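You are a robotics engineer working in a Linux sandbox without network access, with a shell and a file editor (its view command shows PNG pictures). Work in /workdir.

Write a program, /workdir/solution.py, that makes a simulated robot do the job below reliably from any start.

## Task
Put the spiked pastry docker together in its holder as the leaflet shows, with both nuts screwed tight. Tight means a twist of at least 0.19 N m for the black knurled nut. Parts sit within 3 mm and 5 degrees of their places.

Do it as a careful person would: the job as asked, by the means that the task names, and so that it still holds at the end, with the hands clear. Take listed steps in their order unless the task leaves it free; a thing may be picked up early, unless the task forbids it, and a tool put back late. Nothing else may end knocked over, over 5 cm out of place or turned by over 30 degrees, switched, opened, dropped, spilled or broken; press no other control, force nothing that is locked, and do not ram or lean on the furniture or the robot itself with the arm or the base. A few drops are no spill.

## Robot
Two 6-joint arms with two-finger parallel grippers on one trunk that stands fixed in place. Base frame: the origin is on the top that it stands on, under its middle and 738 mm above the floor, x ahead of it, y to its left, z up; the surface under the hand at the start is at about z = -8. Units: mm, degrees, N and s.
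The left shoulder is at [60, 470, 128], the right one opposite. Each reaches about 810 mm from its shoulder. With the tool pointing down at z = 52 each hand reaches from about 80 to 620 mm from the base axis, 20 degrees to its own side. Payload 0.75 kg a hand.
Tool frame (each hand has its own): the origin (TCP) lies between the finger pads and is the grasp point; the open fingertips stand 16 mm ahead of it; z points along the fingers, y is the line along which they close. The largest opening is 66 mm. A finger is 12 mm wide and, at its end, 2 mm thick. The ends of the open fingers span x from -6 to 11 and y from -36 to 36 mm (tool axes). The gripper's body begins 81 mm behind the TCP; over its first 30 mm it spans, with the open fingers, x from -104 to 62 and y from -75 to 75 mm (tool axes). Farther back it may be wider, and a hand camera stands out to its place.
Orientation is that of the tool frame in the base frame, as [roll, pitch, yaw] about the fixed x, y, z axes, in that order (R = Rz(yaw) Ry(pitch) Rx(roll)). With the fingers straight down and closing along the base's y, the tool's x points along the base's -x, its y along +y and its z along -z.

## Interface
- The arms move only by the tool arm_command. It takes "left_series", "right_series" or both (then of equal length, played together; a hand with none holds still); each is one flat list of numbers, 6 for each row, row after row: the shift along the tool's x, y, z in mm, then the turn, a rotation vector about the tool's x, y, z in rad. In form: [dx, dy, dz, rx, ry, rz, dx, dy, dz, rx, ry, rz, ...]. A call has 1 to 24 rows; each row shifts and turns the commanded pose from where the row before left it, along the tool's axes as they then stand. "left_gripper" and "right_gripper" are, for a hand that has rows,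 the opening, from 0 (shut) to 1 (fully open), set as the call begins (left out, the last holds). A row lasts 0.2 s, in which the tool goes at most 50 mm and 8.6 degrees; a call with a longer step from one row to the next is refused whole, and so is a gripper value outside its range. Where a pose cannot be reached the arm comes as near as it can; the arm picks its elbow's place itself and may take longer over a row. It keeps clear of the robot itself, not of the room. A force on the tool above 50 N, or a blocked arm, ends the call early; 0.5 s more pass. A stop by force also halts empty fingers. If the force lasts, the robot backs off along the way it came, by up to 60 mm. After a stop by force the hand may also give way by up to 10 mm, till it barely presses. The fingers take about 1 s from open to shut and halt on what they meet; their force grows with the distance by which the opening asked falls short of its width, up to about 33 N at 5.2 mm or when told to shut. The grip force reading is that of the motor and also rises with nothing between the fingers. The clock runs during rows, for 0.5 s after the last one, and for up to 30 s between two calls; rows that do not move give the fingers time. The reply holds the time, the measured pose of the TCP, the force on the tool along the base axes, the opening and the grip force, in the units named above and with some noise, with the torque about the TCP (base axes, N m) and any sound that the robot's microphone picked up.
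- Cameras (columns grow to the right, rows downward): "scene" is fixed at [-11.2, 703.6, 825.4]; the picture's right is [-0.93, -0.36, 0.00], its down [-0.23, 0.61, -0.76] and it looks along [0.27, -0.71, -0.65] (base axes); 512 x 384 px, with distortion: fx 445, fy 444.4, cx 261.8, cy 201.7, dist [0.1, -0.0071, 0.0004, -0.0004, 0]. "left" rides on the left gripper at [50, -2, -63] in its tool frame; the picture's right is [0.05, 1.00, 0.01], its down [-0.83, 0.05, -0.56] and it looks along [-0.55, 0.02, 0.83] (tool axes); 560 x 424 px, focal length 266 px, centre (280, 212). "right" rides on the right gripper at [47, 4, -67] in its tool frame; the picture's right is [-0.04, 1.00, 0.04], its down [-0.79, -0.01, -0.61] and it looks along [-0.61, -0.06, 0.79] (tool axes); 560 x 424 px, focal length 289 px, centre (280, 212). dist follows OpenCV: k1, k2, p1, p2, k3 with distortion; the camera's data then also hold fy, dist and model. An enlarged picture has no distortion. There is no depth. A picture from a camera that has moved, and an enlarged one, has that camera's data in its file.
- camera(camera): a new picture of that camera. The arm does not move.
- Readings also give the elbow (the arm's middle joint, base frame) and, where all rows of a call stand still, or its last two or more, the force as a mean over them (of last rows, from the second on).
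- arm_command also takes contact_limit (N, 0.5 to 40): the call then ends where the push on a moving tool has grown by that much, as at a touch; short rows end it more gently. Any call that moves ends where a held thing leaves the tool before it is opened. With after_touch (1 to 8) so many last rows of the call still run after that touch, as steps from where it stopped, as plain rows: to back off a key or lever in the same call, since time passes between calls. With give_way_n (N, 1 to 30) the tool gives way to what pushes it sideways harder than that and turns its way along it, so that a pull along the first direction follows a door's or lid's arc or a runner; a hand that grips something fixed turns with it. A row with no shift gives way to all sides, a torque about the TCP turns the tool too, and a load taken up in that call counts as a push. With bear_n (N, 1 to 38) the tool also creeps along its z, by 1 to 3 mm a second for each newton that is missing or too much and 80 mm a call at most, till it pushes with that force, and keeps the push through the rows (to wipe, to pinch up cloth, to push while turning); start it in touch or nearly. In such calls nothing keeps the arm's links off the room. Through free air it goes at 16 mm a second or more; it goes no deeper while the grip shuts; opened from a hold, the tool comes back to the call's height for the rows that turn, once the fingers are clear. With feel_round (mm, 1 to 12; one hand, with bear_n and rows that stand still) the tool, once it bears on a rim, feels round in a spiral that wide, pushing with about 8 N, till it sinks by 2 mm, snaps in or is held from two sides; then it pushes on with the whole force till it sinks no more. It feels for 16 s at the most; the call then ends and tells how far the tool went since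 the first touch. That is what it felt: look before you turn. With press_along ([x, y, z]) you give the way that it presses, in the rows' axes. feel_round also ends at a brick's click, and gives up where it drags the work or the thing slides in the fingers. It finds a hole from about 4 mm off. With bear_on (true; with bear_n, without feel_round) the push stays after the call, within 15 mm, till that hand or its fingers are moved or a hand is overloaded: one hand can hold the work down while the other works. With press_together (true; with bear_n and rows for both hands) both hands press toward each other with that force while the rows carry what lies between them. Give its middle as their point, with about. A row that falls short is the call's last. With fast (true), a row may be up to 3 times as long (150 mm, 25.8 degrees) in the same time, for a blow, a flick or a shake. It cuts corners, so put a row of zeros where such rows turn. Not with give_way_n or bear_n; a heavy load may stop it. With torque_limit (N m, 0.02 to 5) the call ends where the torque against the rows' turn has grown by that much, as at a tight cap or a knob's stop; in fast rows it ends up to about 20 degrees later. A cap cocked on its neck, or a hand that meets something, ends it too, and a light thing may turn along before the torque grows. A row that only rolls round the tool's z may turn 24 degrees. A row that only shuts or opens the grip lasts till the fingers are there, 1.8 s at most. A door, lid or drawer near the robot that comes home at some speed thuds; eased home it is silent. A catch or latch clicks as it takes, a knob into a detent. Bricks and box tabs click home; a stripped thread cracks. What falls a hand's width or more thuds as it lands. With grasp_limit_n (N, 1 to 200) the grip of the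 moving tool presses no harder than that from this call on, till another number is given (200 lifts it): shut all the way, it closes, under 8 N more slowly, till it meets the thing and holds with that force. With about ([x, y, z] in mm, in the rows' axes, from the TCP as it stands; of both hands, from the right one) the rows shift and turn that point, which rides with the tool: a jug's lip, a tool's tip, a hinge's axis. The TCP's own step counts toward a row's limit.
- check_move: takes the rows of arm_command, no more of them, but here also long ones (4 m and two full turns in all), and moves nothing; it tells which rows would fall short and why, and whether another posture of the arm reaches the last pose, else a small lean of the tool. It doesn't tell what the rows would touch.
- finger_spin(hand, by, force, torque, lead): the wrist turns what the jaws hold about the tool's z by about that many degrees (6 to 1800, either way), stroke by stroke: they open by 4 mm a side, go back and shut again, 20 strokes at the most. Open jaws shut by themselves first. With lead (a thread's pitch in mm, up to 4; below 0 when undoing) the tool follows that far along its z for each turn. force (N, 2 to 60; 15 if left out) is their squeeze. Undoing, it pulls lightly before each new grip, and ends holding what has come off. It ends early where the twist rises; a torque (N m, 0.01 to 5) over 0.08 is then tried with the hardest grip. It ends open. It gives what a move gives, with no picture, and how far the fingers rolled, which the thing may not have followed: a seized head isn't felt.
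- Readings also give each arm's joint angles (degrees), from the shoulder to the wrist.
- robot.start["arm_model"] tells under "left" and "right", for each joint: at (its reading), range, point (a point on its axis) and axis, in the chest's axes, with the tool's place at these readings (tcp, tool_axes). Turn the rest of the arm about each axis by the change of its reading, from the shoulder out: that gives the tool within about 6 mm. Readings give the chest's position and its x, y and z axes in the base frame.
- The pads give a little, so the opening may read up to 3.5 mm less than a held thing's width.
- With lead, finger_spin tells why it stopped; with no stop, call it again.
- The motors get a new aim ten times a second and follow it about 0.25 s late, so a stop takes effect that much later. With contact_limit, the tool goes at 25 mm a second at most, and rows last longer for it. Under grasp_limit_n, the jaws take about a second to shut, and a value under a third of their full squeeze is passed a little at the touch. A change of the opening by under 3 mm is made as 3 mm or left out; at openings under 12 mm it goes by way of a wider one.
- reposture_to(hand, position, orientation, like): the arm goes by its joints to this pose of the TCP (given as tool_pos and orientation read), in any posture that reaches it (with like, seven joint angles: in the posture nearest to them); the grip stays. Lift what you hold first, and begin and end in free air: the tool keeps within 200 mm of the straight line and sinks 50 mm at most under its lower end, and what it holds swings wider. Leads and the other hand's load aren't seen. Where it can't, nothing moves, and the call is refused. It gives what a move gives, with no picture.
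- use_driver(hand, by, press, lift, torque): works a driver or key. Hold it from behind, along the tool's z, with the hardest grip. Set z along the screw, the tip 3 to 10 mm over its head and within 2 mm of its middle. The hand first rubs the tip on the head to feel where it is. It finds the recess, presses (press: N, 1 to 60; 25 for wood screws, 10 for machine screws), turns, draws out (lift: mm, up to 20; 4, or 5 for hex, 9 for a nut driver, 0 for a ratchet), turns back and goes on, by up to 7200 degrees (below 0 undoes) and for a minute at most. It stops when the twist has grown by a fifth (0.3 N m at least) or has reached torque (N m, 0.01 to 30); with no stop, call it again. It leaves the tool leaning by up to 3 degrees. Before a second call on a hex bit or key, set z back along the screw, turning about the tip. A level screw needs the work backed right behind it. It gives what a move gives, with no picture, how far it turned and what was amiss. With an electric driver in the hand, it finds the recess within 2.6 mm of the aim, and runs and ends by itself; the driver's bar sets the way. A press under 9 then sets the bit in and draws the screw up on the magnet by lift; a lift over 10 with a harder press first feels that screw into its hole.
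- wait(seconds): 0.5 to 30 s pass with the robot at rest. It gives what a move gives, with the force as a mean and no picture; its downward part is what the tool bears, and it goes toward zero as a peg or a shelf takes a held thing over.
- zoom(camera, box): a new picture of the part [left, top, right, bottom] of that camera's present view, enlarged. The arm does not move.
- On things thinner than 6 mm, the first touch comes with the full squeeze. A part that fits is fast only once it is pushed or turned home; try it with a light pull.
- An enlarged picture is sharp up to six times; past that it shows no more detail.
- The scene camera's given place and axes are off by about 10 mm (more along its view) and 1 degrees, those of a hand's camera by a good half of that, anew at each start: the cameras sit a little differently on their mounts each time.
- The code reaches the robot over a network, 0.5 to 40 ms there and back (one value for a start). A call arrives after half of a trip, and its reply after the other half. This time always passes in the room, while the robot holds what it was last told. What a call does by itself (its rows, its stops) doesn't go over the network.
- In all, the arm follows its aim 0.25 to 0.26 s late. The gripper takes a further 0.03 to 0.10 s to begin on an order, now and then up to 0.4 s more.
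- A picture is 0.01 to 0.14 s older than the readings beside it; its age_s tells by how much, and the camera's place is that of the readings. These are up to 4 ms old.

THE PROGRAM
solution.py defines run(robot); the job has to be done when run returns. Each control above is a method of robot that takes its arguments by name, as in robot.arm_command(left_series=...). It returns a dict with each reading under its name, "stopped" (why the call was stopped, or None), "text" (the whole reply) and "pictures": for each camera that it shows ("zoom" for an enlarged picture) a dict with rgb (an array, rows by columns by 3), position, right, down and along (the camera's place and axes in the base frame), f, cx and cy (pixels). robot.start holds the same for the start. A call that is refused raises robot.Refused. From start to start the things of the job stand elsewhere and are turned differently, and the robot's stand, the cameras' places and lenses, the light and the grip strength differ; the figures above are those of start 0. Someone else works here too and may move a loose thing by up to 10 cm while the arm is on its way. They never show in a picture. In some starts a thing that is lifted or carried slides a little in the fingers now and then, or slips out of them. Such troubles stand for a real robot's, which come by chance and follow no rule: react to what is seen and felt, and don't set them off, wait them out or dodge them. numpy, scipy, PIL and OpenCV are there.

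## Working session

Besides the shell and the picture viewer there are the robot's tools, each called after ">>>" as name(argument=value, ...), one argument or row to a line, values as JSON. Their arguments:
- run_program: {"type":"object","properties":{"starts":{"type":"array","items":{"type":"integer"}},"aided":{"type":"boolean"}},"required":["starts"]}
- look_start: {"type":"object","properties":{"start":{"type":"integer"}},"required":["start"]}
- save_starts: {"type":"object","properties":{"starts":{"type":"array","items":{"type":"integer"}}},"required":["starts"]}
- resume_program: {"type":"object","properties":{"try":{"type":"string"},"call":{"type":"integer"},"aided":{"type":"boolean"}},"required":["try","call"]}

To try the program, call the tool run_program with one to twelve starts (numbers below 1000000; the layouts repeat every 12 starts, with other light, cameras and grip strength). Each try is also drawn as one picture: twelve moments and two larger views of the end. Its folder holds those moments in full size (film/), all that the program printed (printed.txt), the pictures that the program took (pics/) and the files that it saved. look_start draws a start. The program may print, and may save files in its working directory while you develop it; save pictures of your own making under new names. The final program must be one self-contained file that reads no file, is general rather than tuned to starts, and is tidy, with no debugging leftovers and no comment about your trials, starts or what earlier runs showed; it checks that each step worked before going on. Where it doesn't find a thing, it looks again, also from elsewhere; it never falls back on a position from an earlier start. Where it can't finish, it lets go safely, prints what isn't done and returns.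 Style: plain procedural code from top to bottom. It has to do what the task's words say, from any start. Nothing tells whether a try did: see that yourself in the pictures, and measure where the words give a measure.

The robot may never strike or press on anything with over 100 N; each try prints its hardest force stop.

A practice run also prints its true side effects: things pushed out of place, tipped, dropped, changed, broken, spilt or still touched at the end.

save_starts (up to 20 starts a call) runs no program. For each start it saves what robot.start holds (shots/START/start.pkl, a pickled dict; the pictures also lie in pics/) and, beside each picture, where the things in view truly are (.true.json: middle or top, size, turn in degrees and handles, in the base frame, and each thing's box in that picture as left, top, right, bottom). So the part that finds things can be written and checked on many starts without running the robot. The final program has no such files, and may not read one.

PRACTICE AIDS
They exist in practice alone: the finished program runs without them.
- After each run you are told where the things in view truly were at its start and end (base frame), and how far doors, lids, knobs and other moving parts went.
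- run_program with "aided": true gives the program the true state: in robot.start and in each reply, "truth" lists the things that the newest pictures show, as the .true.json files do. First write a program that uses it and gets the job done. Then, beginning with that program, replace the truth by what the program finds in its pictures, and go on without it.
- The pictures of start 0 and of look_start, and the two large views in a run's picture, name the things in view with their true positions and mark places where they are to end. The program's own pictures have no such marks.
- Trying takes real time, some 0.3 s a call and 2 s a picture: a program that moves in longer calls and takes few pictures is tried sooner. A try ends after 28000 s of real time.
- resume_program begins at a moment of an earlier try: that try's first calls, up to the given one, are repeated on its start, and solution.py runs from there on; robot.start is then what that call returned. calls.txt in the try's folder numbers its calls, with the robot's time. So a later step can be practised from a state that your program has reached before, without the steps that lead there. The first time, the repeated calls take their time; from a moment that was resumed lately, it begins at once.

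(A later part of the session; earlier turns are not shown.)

View /workdir/dev/m0.png

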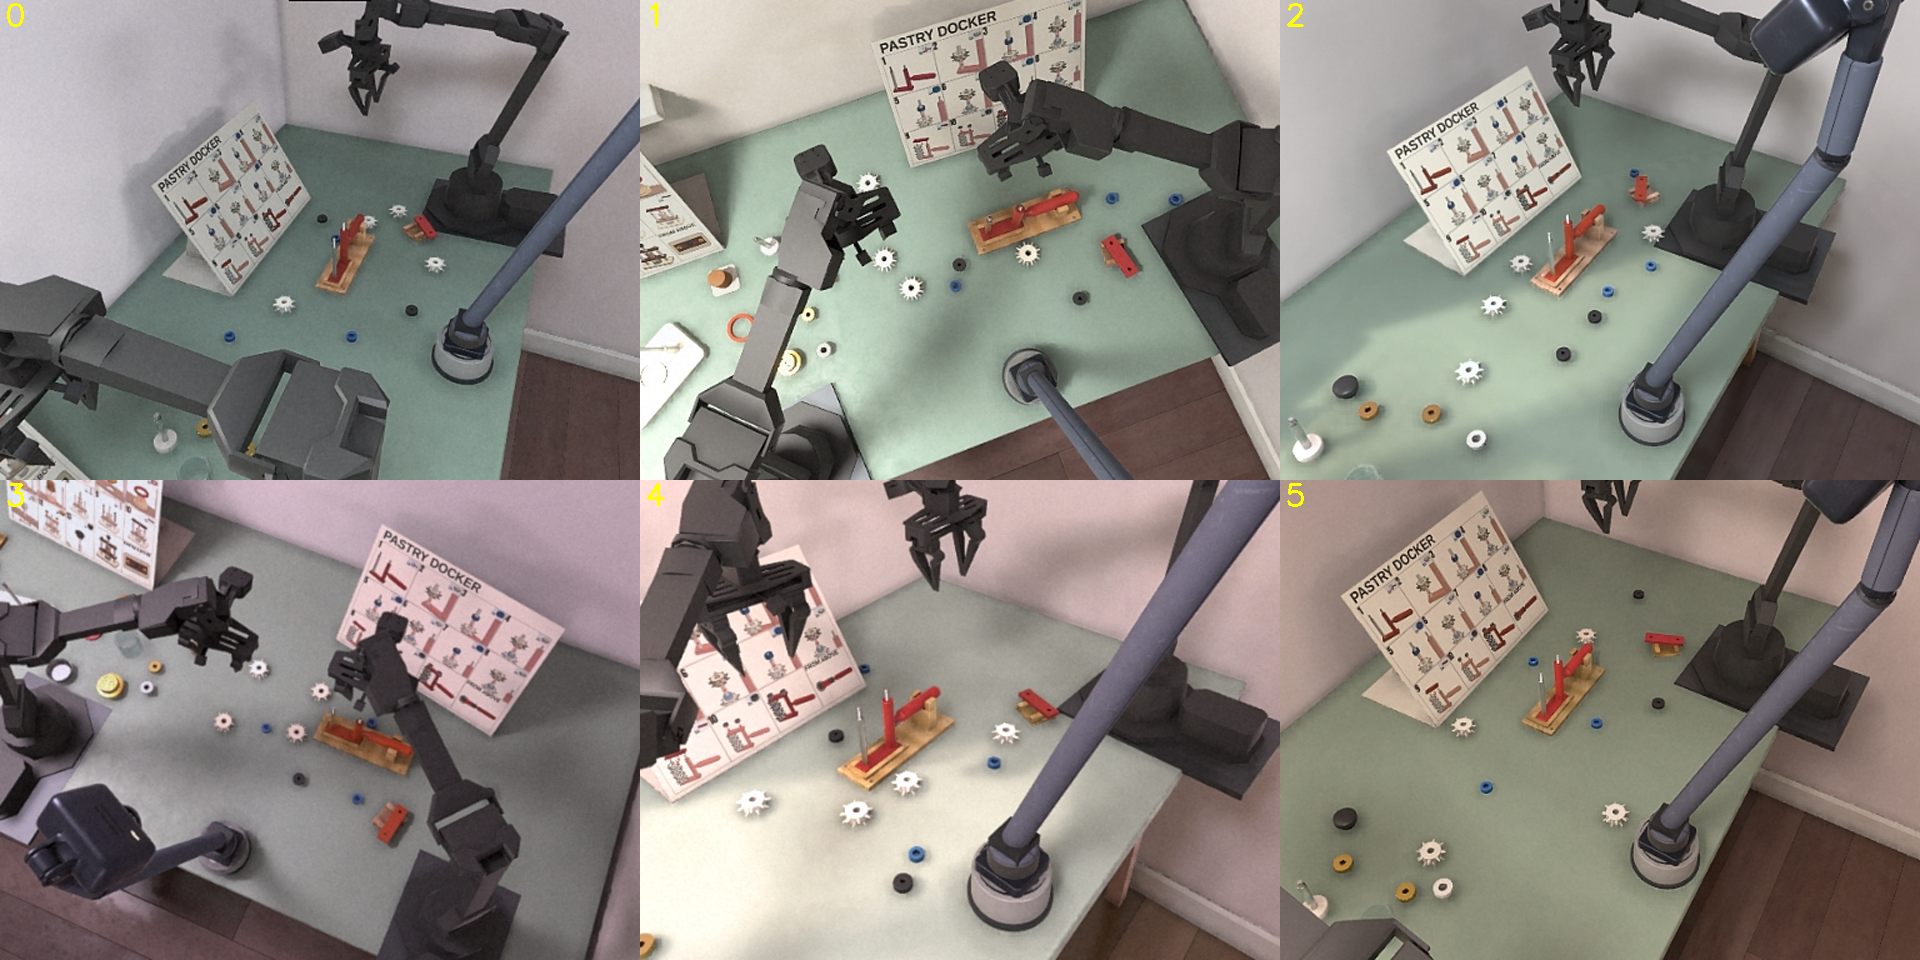

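View /workdir/dev/m1.png

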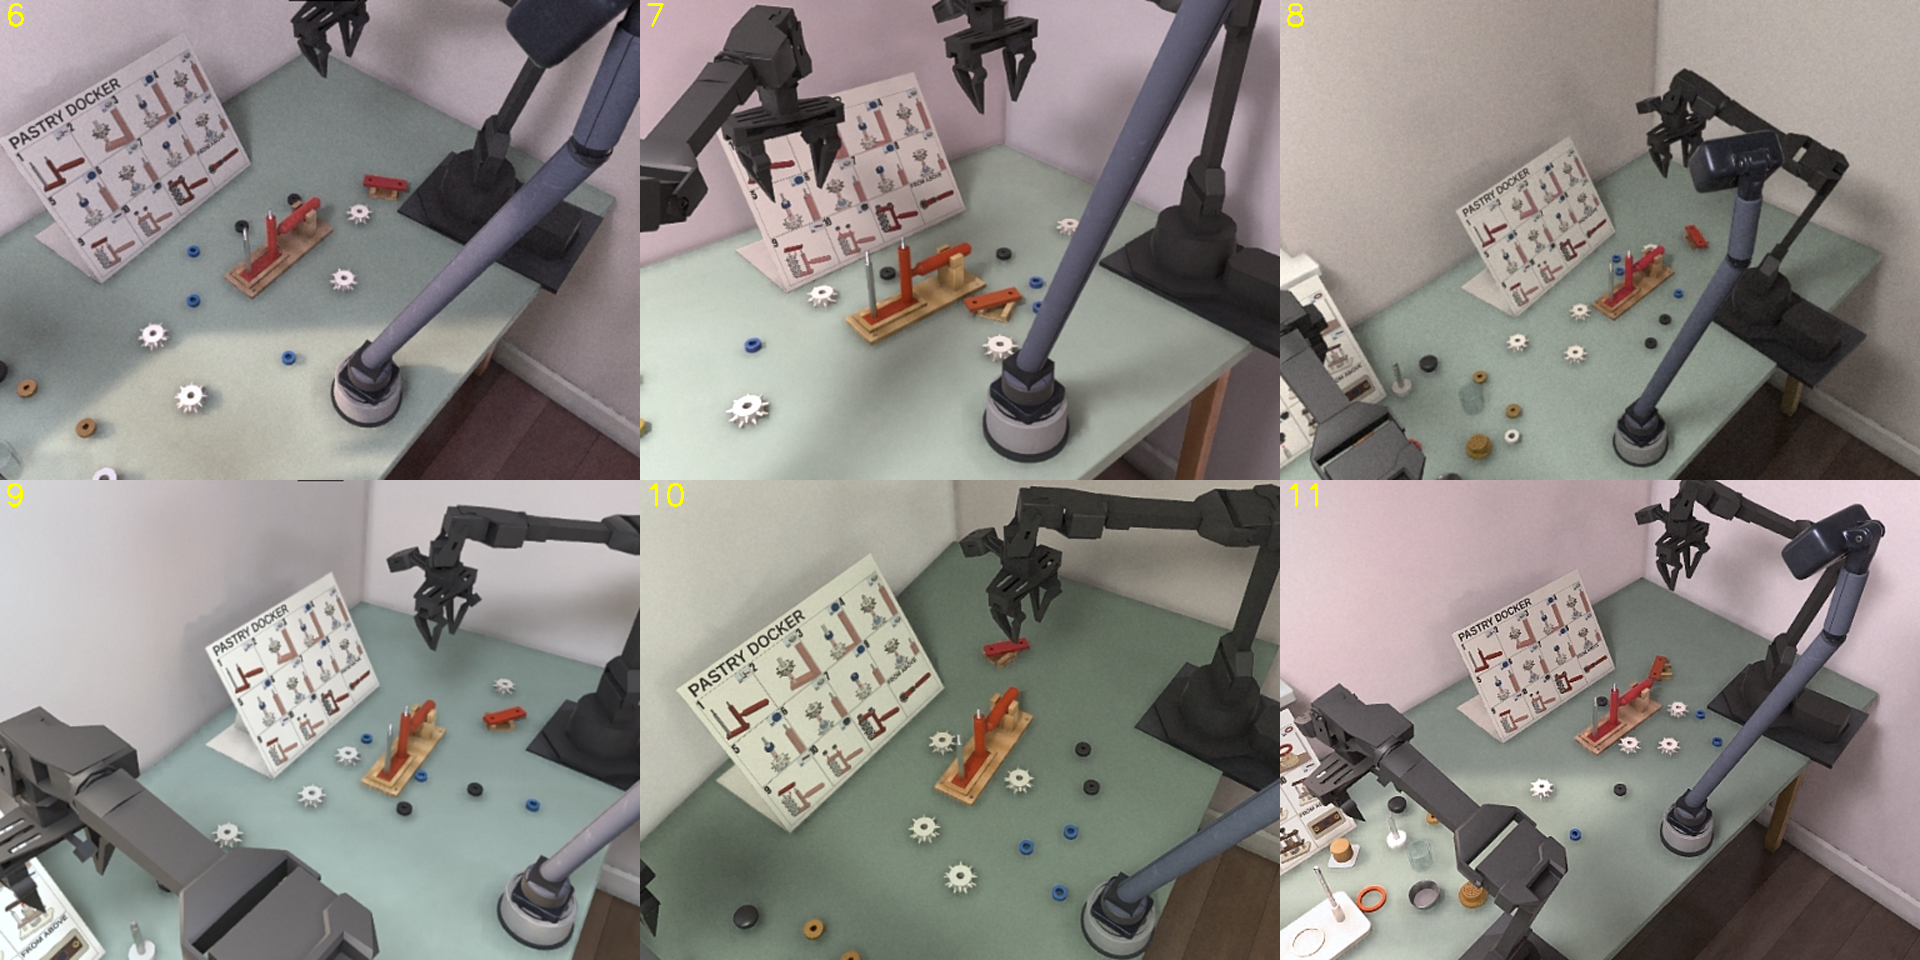

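```bash
cd /workdir; cat > solution.py <<'E'
import numpy as np
from PIL import Image
def run(robot):
    for i,b in enumerate([[0,20,210,230],[0,80,110,170],[70,40,180,130],[30,140,140,230],[100,90,210,180],[170,140,280,245],[275,125,340,190]]):
        r=robot.zoom(camera='scene',box=b)
        p=r['pictures']['zoom']
        print({a:(b if a!='rgb' else b.shape) for a,b in p.items()}, r['text'])
        Image.fromarray(p['rgb']).save(f'z{i}.png')
    r=robot.zoom(camera='right',box=[200,100,340,206])
    p=r['pictures']['zoom']
    print({a:(b if a!='rgb' else b.shape) for a,b in p.items()}, r.keys())
    r=robot.camera(camera='right')
    print(r.keys(), r['text'])
    r=robot.arm_command(right_series=[0,0,0,0,0,0])
    print(r.keys(), r['text'], r['pictures'].keys())
    r=robot.check_move(right_series=[0,500,200,0,0,0])
    print(r)
    r=robot.check_move(right_series=[0,700,200,0,0,0])
    print(r)
E
```

```text
(no output)
```

>>> run_program(
  starts=[6],
)

```text
start 6: the program ran to its end; ended at 2 s after 12 calls; force stops 0; side effects: none; picture: runs/003_start6/film.png
truly, at the start (base frame, mm): spiked wheel middle [209.0, 166.0, 3.0], turned 17.0 degrees; blue spacer middle [410.0, -50.0, 0.0], turned -122.0 degrees; spiked wheel middle [151.0, -157.0, 3.0], turned -12.0 degrees; blue spacer middle [334.0, 31.0, 0.0], turned 174.0 degrees; spiked wheel middle [335.0, 122.0, 3.0], turned -54.0 degrees; blue spacer middle [134.0, 24.0, 0.0], turned -147.0 degrees; spiked wheel middle [220.0, -309.0, 3.0], turned 18.0 degrees; side arm middle [220.0, -399.0, 14.0], turned 25.0 degrees; black knurled nut middle [343.0, -263.0, 2.0], turned 113.0 degrees; black knurled nut middle [378.0, -147.0, 2.0], turned 10.0 degrees;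 chestnut paste roll middle [449.0, 455.0, 16.0], turned -96.0 degrees; clear barrel middle [342.0, 395.0, 20.0], turned -75.0 degrees; red seal ring middle [359.0, 483.0, -2.0]; paste board middle [449.0, 455.0, -3.0], turned -96.0 degrees; piston middle [480.0, 382.0, 35.0], turned -65.0 degrees; docker frame middle [282.0, -149.0, 66.0], turned -95.0 degrees
truly, at the end (base frame, mm): spiked wheel middle [209.0, 166.0, 3.0], turned 17.0 degrees; blue spacer middle [410.0, -50.0, 0.0], turned -122.0 degrees; spiked wheel middle [151.0, -157.0, 3.0], turned -12.0 degrees; blue spacer middle [334.0, 31.0, 0.0], turned 174.0 degrees; spiked wheel middle [335.0, 122.0, 3.0], turned -54.0 degrees; blue spacer middle [134.0, 24.0, 0.0], turned -147.0 degrees; spiked wheel middle [220.0, -309.0, 3.0], turned 18.0 degrees; side arm middle [220.0, -399.0, 14.0], turned 25.0 degrees; black knurled nut middle [343.0, -263.0, 2.0], turned 113.0 degrees; black knurled nut middle [378.0, -147.0, 2.0], turned 10.0 degrees; chestnut paste roll middle [449.0, 455.0, 16.0], turned -96.0 degrees; clear barrel middle [342.0, 395.0, 20.0], turned -75.0 degrees; red seal ring middle [359.0, 483.0, -2.0]; paste board middle [449.0, 455.0, -3.0], turned -96.0 degrees; piston middle [480.0, 382.0, 35.0], turned -65.0 degrees; docker frame middle [282.0, -149.0, 66.0], turned -95.0 degrees
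9, 'cy': 438.7, 'age_s': 0.025, 'rgb': (384, 512, 3)} 5.93 times; it has an f, cx and cy of its own
{'position': array([ 258.5, -323.6,  359.6]), 'right': array([ 0.1584,  0.9871, -0.02  ]), 'down': array([ 0.7982, -0.1162,  0.591 ]), 'along': array([ 0.5812, -0.1095, -0.8064]), 'f': 1014.2, 'cx': 320.0, 'cy': 448.0, 'age_s': 0.042, 'rgb': (424, 560, 3)} dict_keys(['stopped', 'text', '4.00 times; it has an f, cx and cy of its own', 'pictures'])
dict_keys(['stopped', 'text', 'taken', 'pictures']) taken
dict_keys(['stopped', 'text', 'time', 'left_tool_pos', 'left_orientation', 'left_force', 'left_mean force', 'left_torque', 'left_finger_gap', 'left_grasp_force', 'left_joint angles', 'left_elbow', 'right_tool_pos', 'right_orientation', 'right_force', 'right_mean force', 'right_torque', 'right_finger_gap', 'right_grasp_force', 'right_joint angles', 'right_elbow', "right joints allow a turn about the tool's z of", 'chest position', 'chest axes', 'pictures']) time: 1.6
left_tool_pos: [395.7, 468.7, 286.3]
left_orientation: [179.7, -1.3, 179.8]
left_force: [-0.2, 1.4, 0.2]
left_mean force: [-0.23, 0.32, -0.18]
left_torque: [-0.04, -0.03, -0.03]
left_finger_gap: 66.0
left_grasp_force: 0.0
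left_joint angles: [0.4, -2.7, 0.0, 82.0, -0.3, 102.0, 0.1]
left_elbow: [104.9, 470.0, 430.1]
right_tool_pos: [306.1, -330.8, 294.1]
right_orientation: [-179.7, -0.9, -180.0]
right_force: [0.3, 0.8, 0.3]
right_mean force: [-0.16, 0.14, 0.25]
right_torque: [-0.02, -0.03, -0.01]
right_finger_gap: 66.0
right_grasp_force: 0.1
right_joint angles: [29.3, -12.7, 0.0, 91.2, 0.2, 102.5, 29.3]
right_elbow: [53.0, -473.9, 433.9]
right joints allow a turn about the tool's z of: [140.0, -200.0]
chest position: [-0.1, 0.0, 128.1]
chest axes: [[1.0, 0.0, 0.0], [0.0, 1.0, 0.0], [0.0, 0.0, 1.0]] dict_keys([])
{'stopped': None, 'text': 'right hand would fall short: row 1 (row 1: the arm is stretched; short by 140.0 mm and 0.0 degrees; no clear posture reaches the last pose from here)', 'right hand would fall short': 'row 1 (row 1: the arm is stretched; short by 140.0 mm and 0.0 degrees; no clear posture reaches the last pose from here)', 'pictures': {}}
{'stopped': None, 'text': 'right hand would fall short: row 1 (row 1: the arm is stretched; short by 370.0 mm and 0.0 degrees; no clear posture reaches the last pose from here)', 'right hand would fall short': 'row 1 (row 1: the arm is stretched; short by 370.0 mm and 0.0 degrees; no clear posture reaches the last pose from here)', 'pictures': {}}
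```

```bash
cd /workdir; ls -R runs/003_start6 | head -50; cat runs/003_start6/calls.txt; python3 -c "
from PIL import Image; import numpy as np,glob
f=sorted(glob.glob('runs/003_start6/**/z?.png',recursive=True));print(f)
i=[np.array(Image.open(x)) for x in f]
Image.fromarray(np.vstack([np.hstack(i[1:4]),np.hstack(i[4:7])])).save('dev/a.png')"
```

```text
runs/003_start6:
calls.txt
film
film.png
pics
printed.txt
solution.py
z0.png
z1.png
z2.png
z3.png
z4.png
z5.png
z6.png

runs/003_start6/film:
00_0s.png
01_0s.png
02_0s.png
03_0s.png
04_0s.png
05_0s.png
06_2s.png
07_2s.png
08_2s.png
09_2s.png
10_2s.png
11_2s.png

runs/003_start6/pics:
000_left.json
000_left.png
000_right.json
000_right.png
000_scene.json
000_scene.png
001_zoom.json
001_zoom.png
002_zoom.json
002_zoom.png
003_zoom.json
003_zoom.png
004_zoom.json
004_zoom.png
005_zoom.json
005_zoom.png
006_zoom.json
006_zoom.png
007_zoom.json
007_zoom.png
1 0.0 s zoom
2 0.1 s zoom
3 0.2 s zoom
4 0.4 s zoom
5 0.5 s zoom
6 0.6 s zoom
7 0.7 s zoom
8 0.8 s zoom
9 0.9 s camera
10 1.6 s arm_command
11 1.6 s check_move
12 1.6 s check_move
['runs/003_start6/z0.png', 'runs/003_start6/z1.png', 'runs/003_start6/z2.png', 'runs/003_start6/z3.png', 'runs/003_start6/z4.png', 'runs/003_start6/z5.png', 'runs/003_start6/z6.png']
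```

View /workdir/dev/a.png

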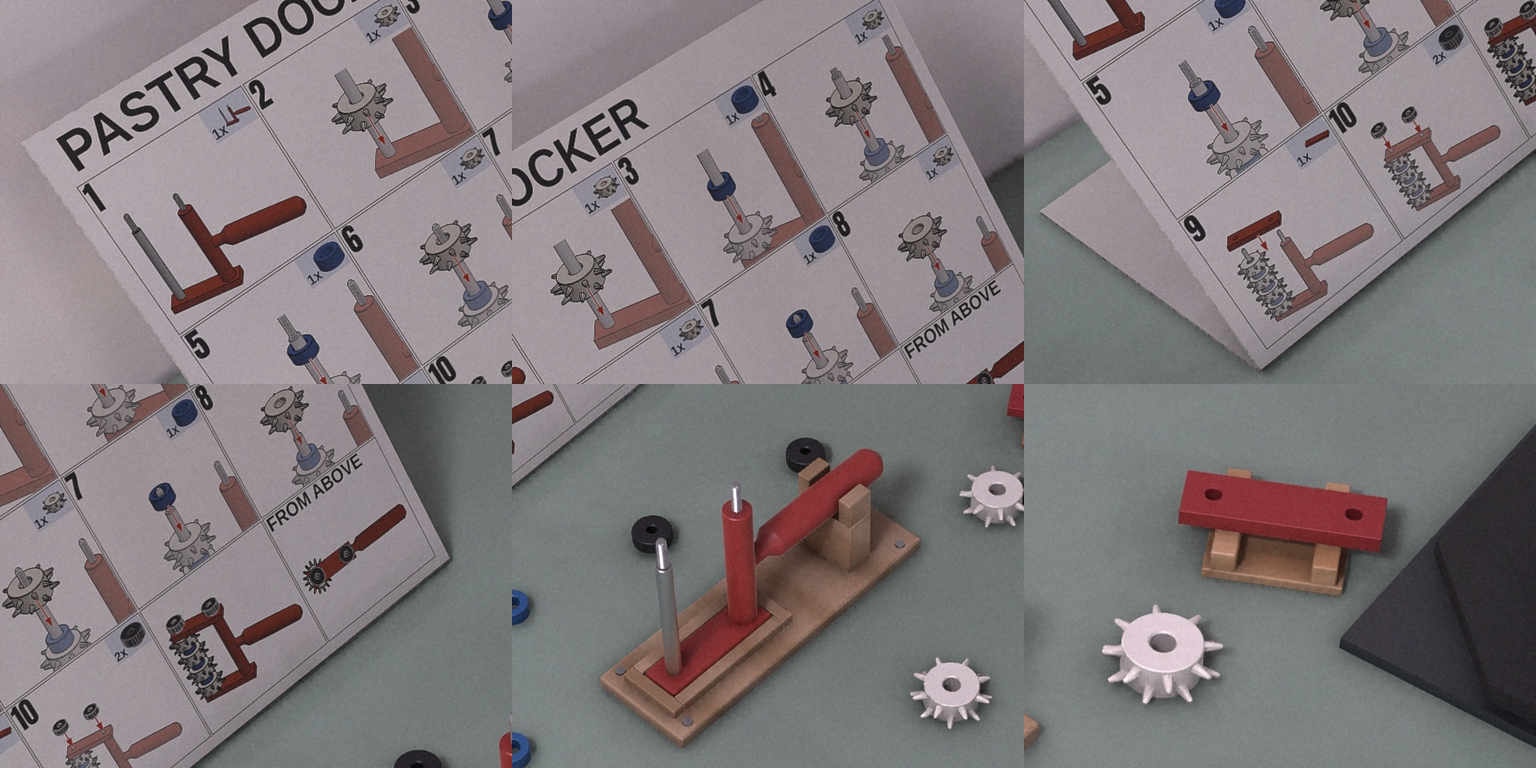

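```bash
cd /workdir; cat > dev/base0.py <<'E'
import numpy as np, pickle
from scipy.spatial.transform import Rotation as Rot
np.set_printoptions(precision=2,suppress=True,linewidth=160)
S={}
LOG=[]
def pose(r,h):
    return np.array(r[h+'_tool_pos'],float), Rot.from_euler('xyz',r[h+'_orientation'],degrees=True).as_matrix()
def init(robot):
    S['robot']=robot; S['r']=robot.start
    for h in('left','right'): S[h]=pose(robot.start,h)
def down(yaw,pitch=0):
    return Rot.from_euler('z',yaw,degrees=True).as_matrix()@Rot.from_euler('y',pitch,degrees=True).as_matrix()@np.diag([-1.,1,-1])
def cmd(h,p,R=None,step=25,hold=0,**kw):
    p0,R0=S[h]; p=np.array(p,float)
    if R is None: R=R0
    w=Rot.from_matrix(R0.T@R).as_rotvec()
    n=max(1,int(np.ceil(np.linalg.norm(p-p0)/step)),int(np.ceil(np.degrees(np.linalg.norm(w))/7)))
    rows=[]
    for i in range(n):
        Ri=R0@Rot.from_rotvec(w*i/n).as_matrix()
        rows.append(list(Ri.T@(p-p0)/n)+list(w/n))
    rows+=[[0]*6]*hold
    for i in range(0,len(rows),24):
        r=S['robot'].arm_command(**{h+'_series':[float(x) for q in rows[i:i+24] for x in q]},**kw)
        if r['stopped']: print('STOP',r['stopped']); break
    S[h]=(p,R); S['r']=r
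    LOG.append(dict(k='move',h=h,cmd=(p,R),r={k:v for k,v in r.items() if k!='pictures'}))
    return r
def err(h):
    p,R=pose(S['r'],h)
    return p-S[h][0], np.degrees(Rot.from_matrix(R@S[h][1].T).as_rotvec())
def pic(h,box=None,tag=''):
    r=S['robot'].camera(camera=h) if box is None else S['robot'].zoom(camera=h,box=[int(x) for x in box])
    p=list(r['pictures'].values())[0]
    LOG.append(dict(k='pic',h=h,p=p,tag=tag,truth=r.get('truth'),r={k:v for k,v in S['r'].items() if k!='pictures'},cmd=S.get(h)))
    return p,r.get('truth')
def save():
    pickle.dump(LOG,open('log.pkl','wb'))
E
cat dev/base0.py > solution.py; cat >> solution.py <<'E'
def run(robot):
    init(robot); h='right'
    print(robot.start['truth'])
    def show(t): print(t,*err(h),S['r'][h+'_force'],S['r'][h+'_joint angles'],S['r']['time'])
    cmd(h,[280,-200,220],down(0)); show('go')
    for i in range(3):
        cmd(h,S[h][0],hold=2); show('still')
    for ax in range(3):
        for d in [1]*6+[-1]*12+[1]*6:
            cmd(h,S[h][0]+np.eye(3)[ax]*d); print(ax,d,pose(S['r'],h)[0],end=' '); show('')
    for p,y,pi in [([280,-200,220],0,0),([280,-200,250],0,30),([280,-200,250],60,30),([280,-200,250],120,30),([280,-200,250],-60,30),([250,-30,220],60,30),([250,-30,200],90,0),([250,-330,220],60,30),([250,-330,220],0,30),([250,-100,180],90,0),([250,-100,180],-90,0),([250,-100,180],0,0)]:
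        cmd(h,p,down(y,pi),hold=1); show('pose'); pic(h)
    save()
E
```

```text
(no output)
```

>>> run_program(
  starts=[6],
  aided=true,
)

```text
start 6: the program ran to its end; ended at 96 s after 102 calls; force stops 0; side effects: none; picture: runs/004_start6/film.png
truly, at the start (base frame, mm): spiked wheel middle [209.0, 166.0, 3.0], turned 17.0 degrees; blue spacer middle [410.0, -50.0, 0.0], turned -122.0 degrees; spiked wheel middle [151.0, -157.0, 3.0], turned -12.0 degrees; blue spacer middle [334.0, 31.0, 0.0], turned 174.0 degrees; spiked wheel middle [335.0, 122.0, 3.0], turned -54.0 degrees; blue spacer middle [134.0, 24.0, 0.0], turned -147.0 degrees; spiked wheel middle [220.0, -309.0, 3.0], turned 18.0 degrees; side arm middle [220.0, -399.0, 14.0], turned 25.0 degrees; black knurled nut middle [343.0, -263.0, 2.0], turned 113.0 degrees; black knurled nut middle [378.0, -147.0, 2.0], turned 10.0 degrees; chestnut paste roll middle [449.0, 455.0, 16.0], turned -96.0 degrees; clear barrel middle [342.0, 395.0, 20.0], turned -75.0 degrees; red seal ring middle [359.0, 483.0, -2.0]; paste board middle [449.0, 455.0, -3.0], turned -96.0 degrees; piston middle [480.0, 382.0, 35.0], turned -65.0 degrees; docker frame middle [282.0, -149.0, 66.0], turned -95.0 degrees
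truly, at the end (base frame, mm): spiked wheel middle [209.0, 166.0, 3.0], turned 17.0 degrees; blue spacer middle [410.0, -50.0, 0.0], turned -122.0 degrees; spiked wheel middle [151.0, -157.0, 3.0], turned -12.0 degrees; blue spacer middle [334.0, 31.0, 0.0], turned 174.0 degrees; spiked wheel middle [335.0, 122.0, 3.0], turned -54.0 degrees; blue spacer middle [134.0, 24.0, 0.0], turned -147.0 degrees; spiked wheel middle [220.0, -309.0, 3.0], turned 18.0 degrees; side arm middle [220.0, -399.0, 14.0], turned 25.0 degrees; black knurled nut middle [343.0, -263.0, 2.0], turned 113.0 degrees; black knurled nut middle [378.0, -147.0, 2.0], turned 10.0 degrees; docker frame middle [282.0, -149.0, 66.0], turned -95.0 degrees; chestnut paste roll middle [449.0, 455.0, 16.0], turned -96.0 degrees; clear barrel middle [342.0, 395.0, 20.0], turned -75.0 degrees; red seal ring middle [359.0, 483.0, -2.0]; paste board middle [449.0, 455.0, -3.0], turned -96.0 degrees; piston middle [480.0, 382.0, 35.0], turned -65.0 degrees
.3, -0.3, 87.7, 50.9] 51.3
2 -1 [ 282.2 -200.4  218.9]  [ 2.2 -0.4  2.9] [-0.  -0.5 -0.2] [0.7, 0.4, 2.6] [50.7, -2.1, 0.0, 94.3, -0.3, 87.5, 50.9] 52.0
2 -1 [ 281.9 -200.5  217.2]  [ 1.9 -0.5  2.2] [-0.  -0.5 -0.2] [1.2, 0.9, 1.5] [50.7, -2.1, 0.0, 94.6, -0.3, 87.2, 50.9] 52.7
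2 -1 [ 281.9 -200.5  216.7]  [ 1.9 -0.5  2.7] [-0.  -0.5 -0.2] [1.3, 0.5, 2.7] [50.7, -2.1, 0.0, 94.7, -0.3, 87.1, 50.9] 53.5
2 1 [ 281.9 -200.5  216.4]  [ 1.9 -0.5  1.4] [-0.  -0.5 -0.2] [1.3, -0.2, 1.4] [50.7, -2.1, 0.0, 94.8, -0.3, 87.1, 50.9] 54.2
2 1 [ 281.8 -200.7  216.4]  [ 1.8 -0.7  0.4] [-0.1 -0.4 -0.2] [-0.7, -0.7, 0.8] [50.7, -2.1, 0.0, 94.8, -0.3, 87.2, 50.9] 54.9
2 1 [ 281.5 -201.1  216.2]  [ 1.5 -1.1 -0.8] [-0.2 -0.3 -0.2] [-0.2, -2.2, -1.5] [50.7, -2.1, 0.0, 94.8, -0.3, 87.3, 50.9] 55.6
2 1 [ 281.4 -201.2  216.2]  [ 1.4 -1.2 -1.8] [-0.2 -0.3 -0.2] [-2.0, -2.5, -2.7] [50.7, -2.1, 0.0, 94.8, -0.3, 87.4, 50.9] 56.4
2 1 [ 280.5 -202.2  216.4]  [ 0.5 -2.2 -2.6] [-0.5 -0.1 -0.2] [-1.9, -3.7, -3.3] [50.7, -2.1, 0.0, 94.8, -0.3, 87.7, 50.9] 57.1
2 1 [ 280.8 -202.1  218.2]  [ 0.8 -2.1 -1.8] [-0.4 -0.1 -0.2] [-2.1, -4.1, -3.1] [50.7, -2.1, 0.0, 94.4, -0.3, 88.0, 50.9] 57.8
pose [ 0.8 -2.1 -1.7] [-0.5 -0.1 -0.2] [-2.7, -3.9, -3.1] [50.7, -2.1, 0.0, 94.4, -0.3, 88.0, 50.9] 58.8
pose [-0.3  0.1 -0.4] [-0.35 -0.4   0.3 ] [-5.4, -4.2, -3.3] [40.5, 11.6, 0.0, 75.9, 20.3, 114.8, 45.2] 60.5
pose [ 1.8 -0.1 -0.3] [-0.09 -0.15 -0.6 ] [-3.2, -3.1, -0.4] [52.6, 18.1, 0.0, 66.6, -4.3, 125.1, -8.4] 63.1
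pose [ 2.3  2.2 -4.6] [-0.78  0.35 -0.8 ] [3.2, 7.3, 1.4] [64.2, 8.2, 0.0, 81.6, -25.5, 107.6, -59.3] 65.6
pose [ 1.3  1.7 -4.2] [-0.43  0.15  0.4 ] [4.7, 4.0, 1.0] [34.4, -5.5, 0.0, 98.0, 29.8, 86.1, 92.4] 72.1
pose [ 14.8 -51.8   6.3] [  0.99  -0.64 -40.6 ] [-8.2, -10.4, -7.4] [54.8, 34.7, 0.0, 43.7, 20.0, 124.0, 43.2] 75.3
pose [ 12.8 -54.5   1.4] [ -0.95  -0.53 -39.69] [3.2, 6.1, 1.6] [62.5, 15.8, 0.0, 74.1, -0.6, 91.1, 12.2] 77.5
pose [-179.7   13.2    7.1] [  0.46  -0.95 -38.95] [1.1, 4.2, 1.2] [61.9, -27.5, 0.0, 121.3, 19.4, 108.1, 43.4] 80.9
pose [-180.1   11.4    7.8] [  0.32  -0.97 -38.64] [1.3, 2.9, 2.6] [46.4, -46.4, 0.0, 131.8, 29.3, 95.8, 87.6] 83.4
pose [-35.  -43.9   7.2] [ -0.43  -0.28 -40.  ] [-2.4, -5.1, -1.3] [64.8, 1.1, 0.0, 96.5, -0.3, 82.8, 14.8] 87.0
pose [-33.3 -40.2   7.6] [ -0.12  -0.69 -20.3 ] [0.4, 0.5, 0.2] [65.0, 1.5, 0.0, 96.0, -0.7, 82.5, 175.3] 93.1
pose [-33.5 -40.    7.6] [  0.04  -0.31 -20.7 ] [-0.5, 2.0, 0.8] [64.8, 1.5, 0.0, 96.0, -0.3, 82.4, 85.5] 96.4
```

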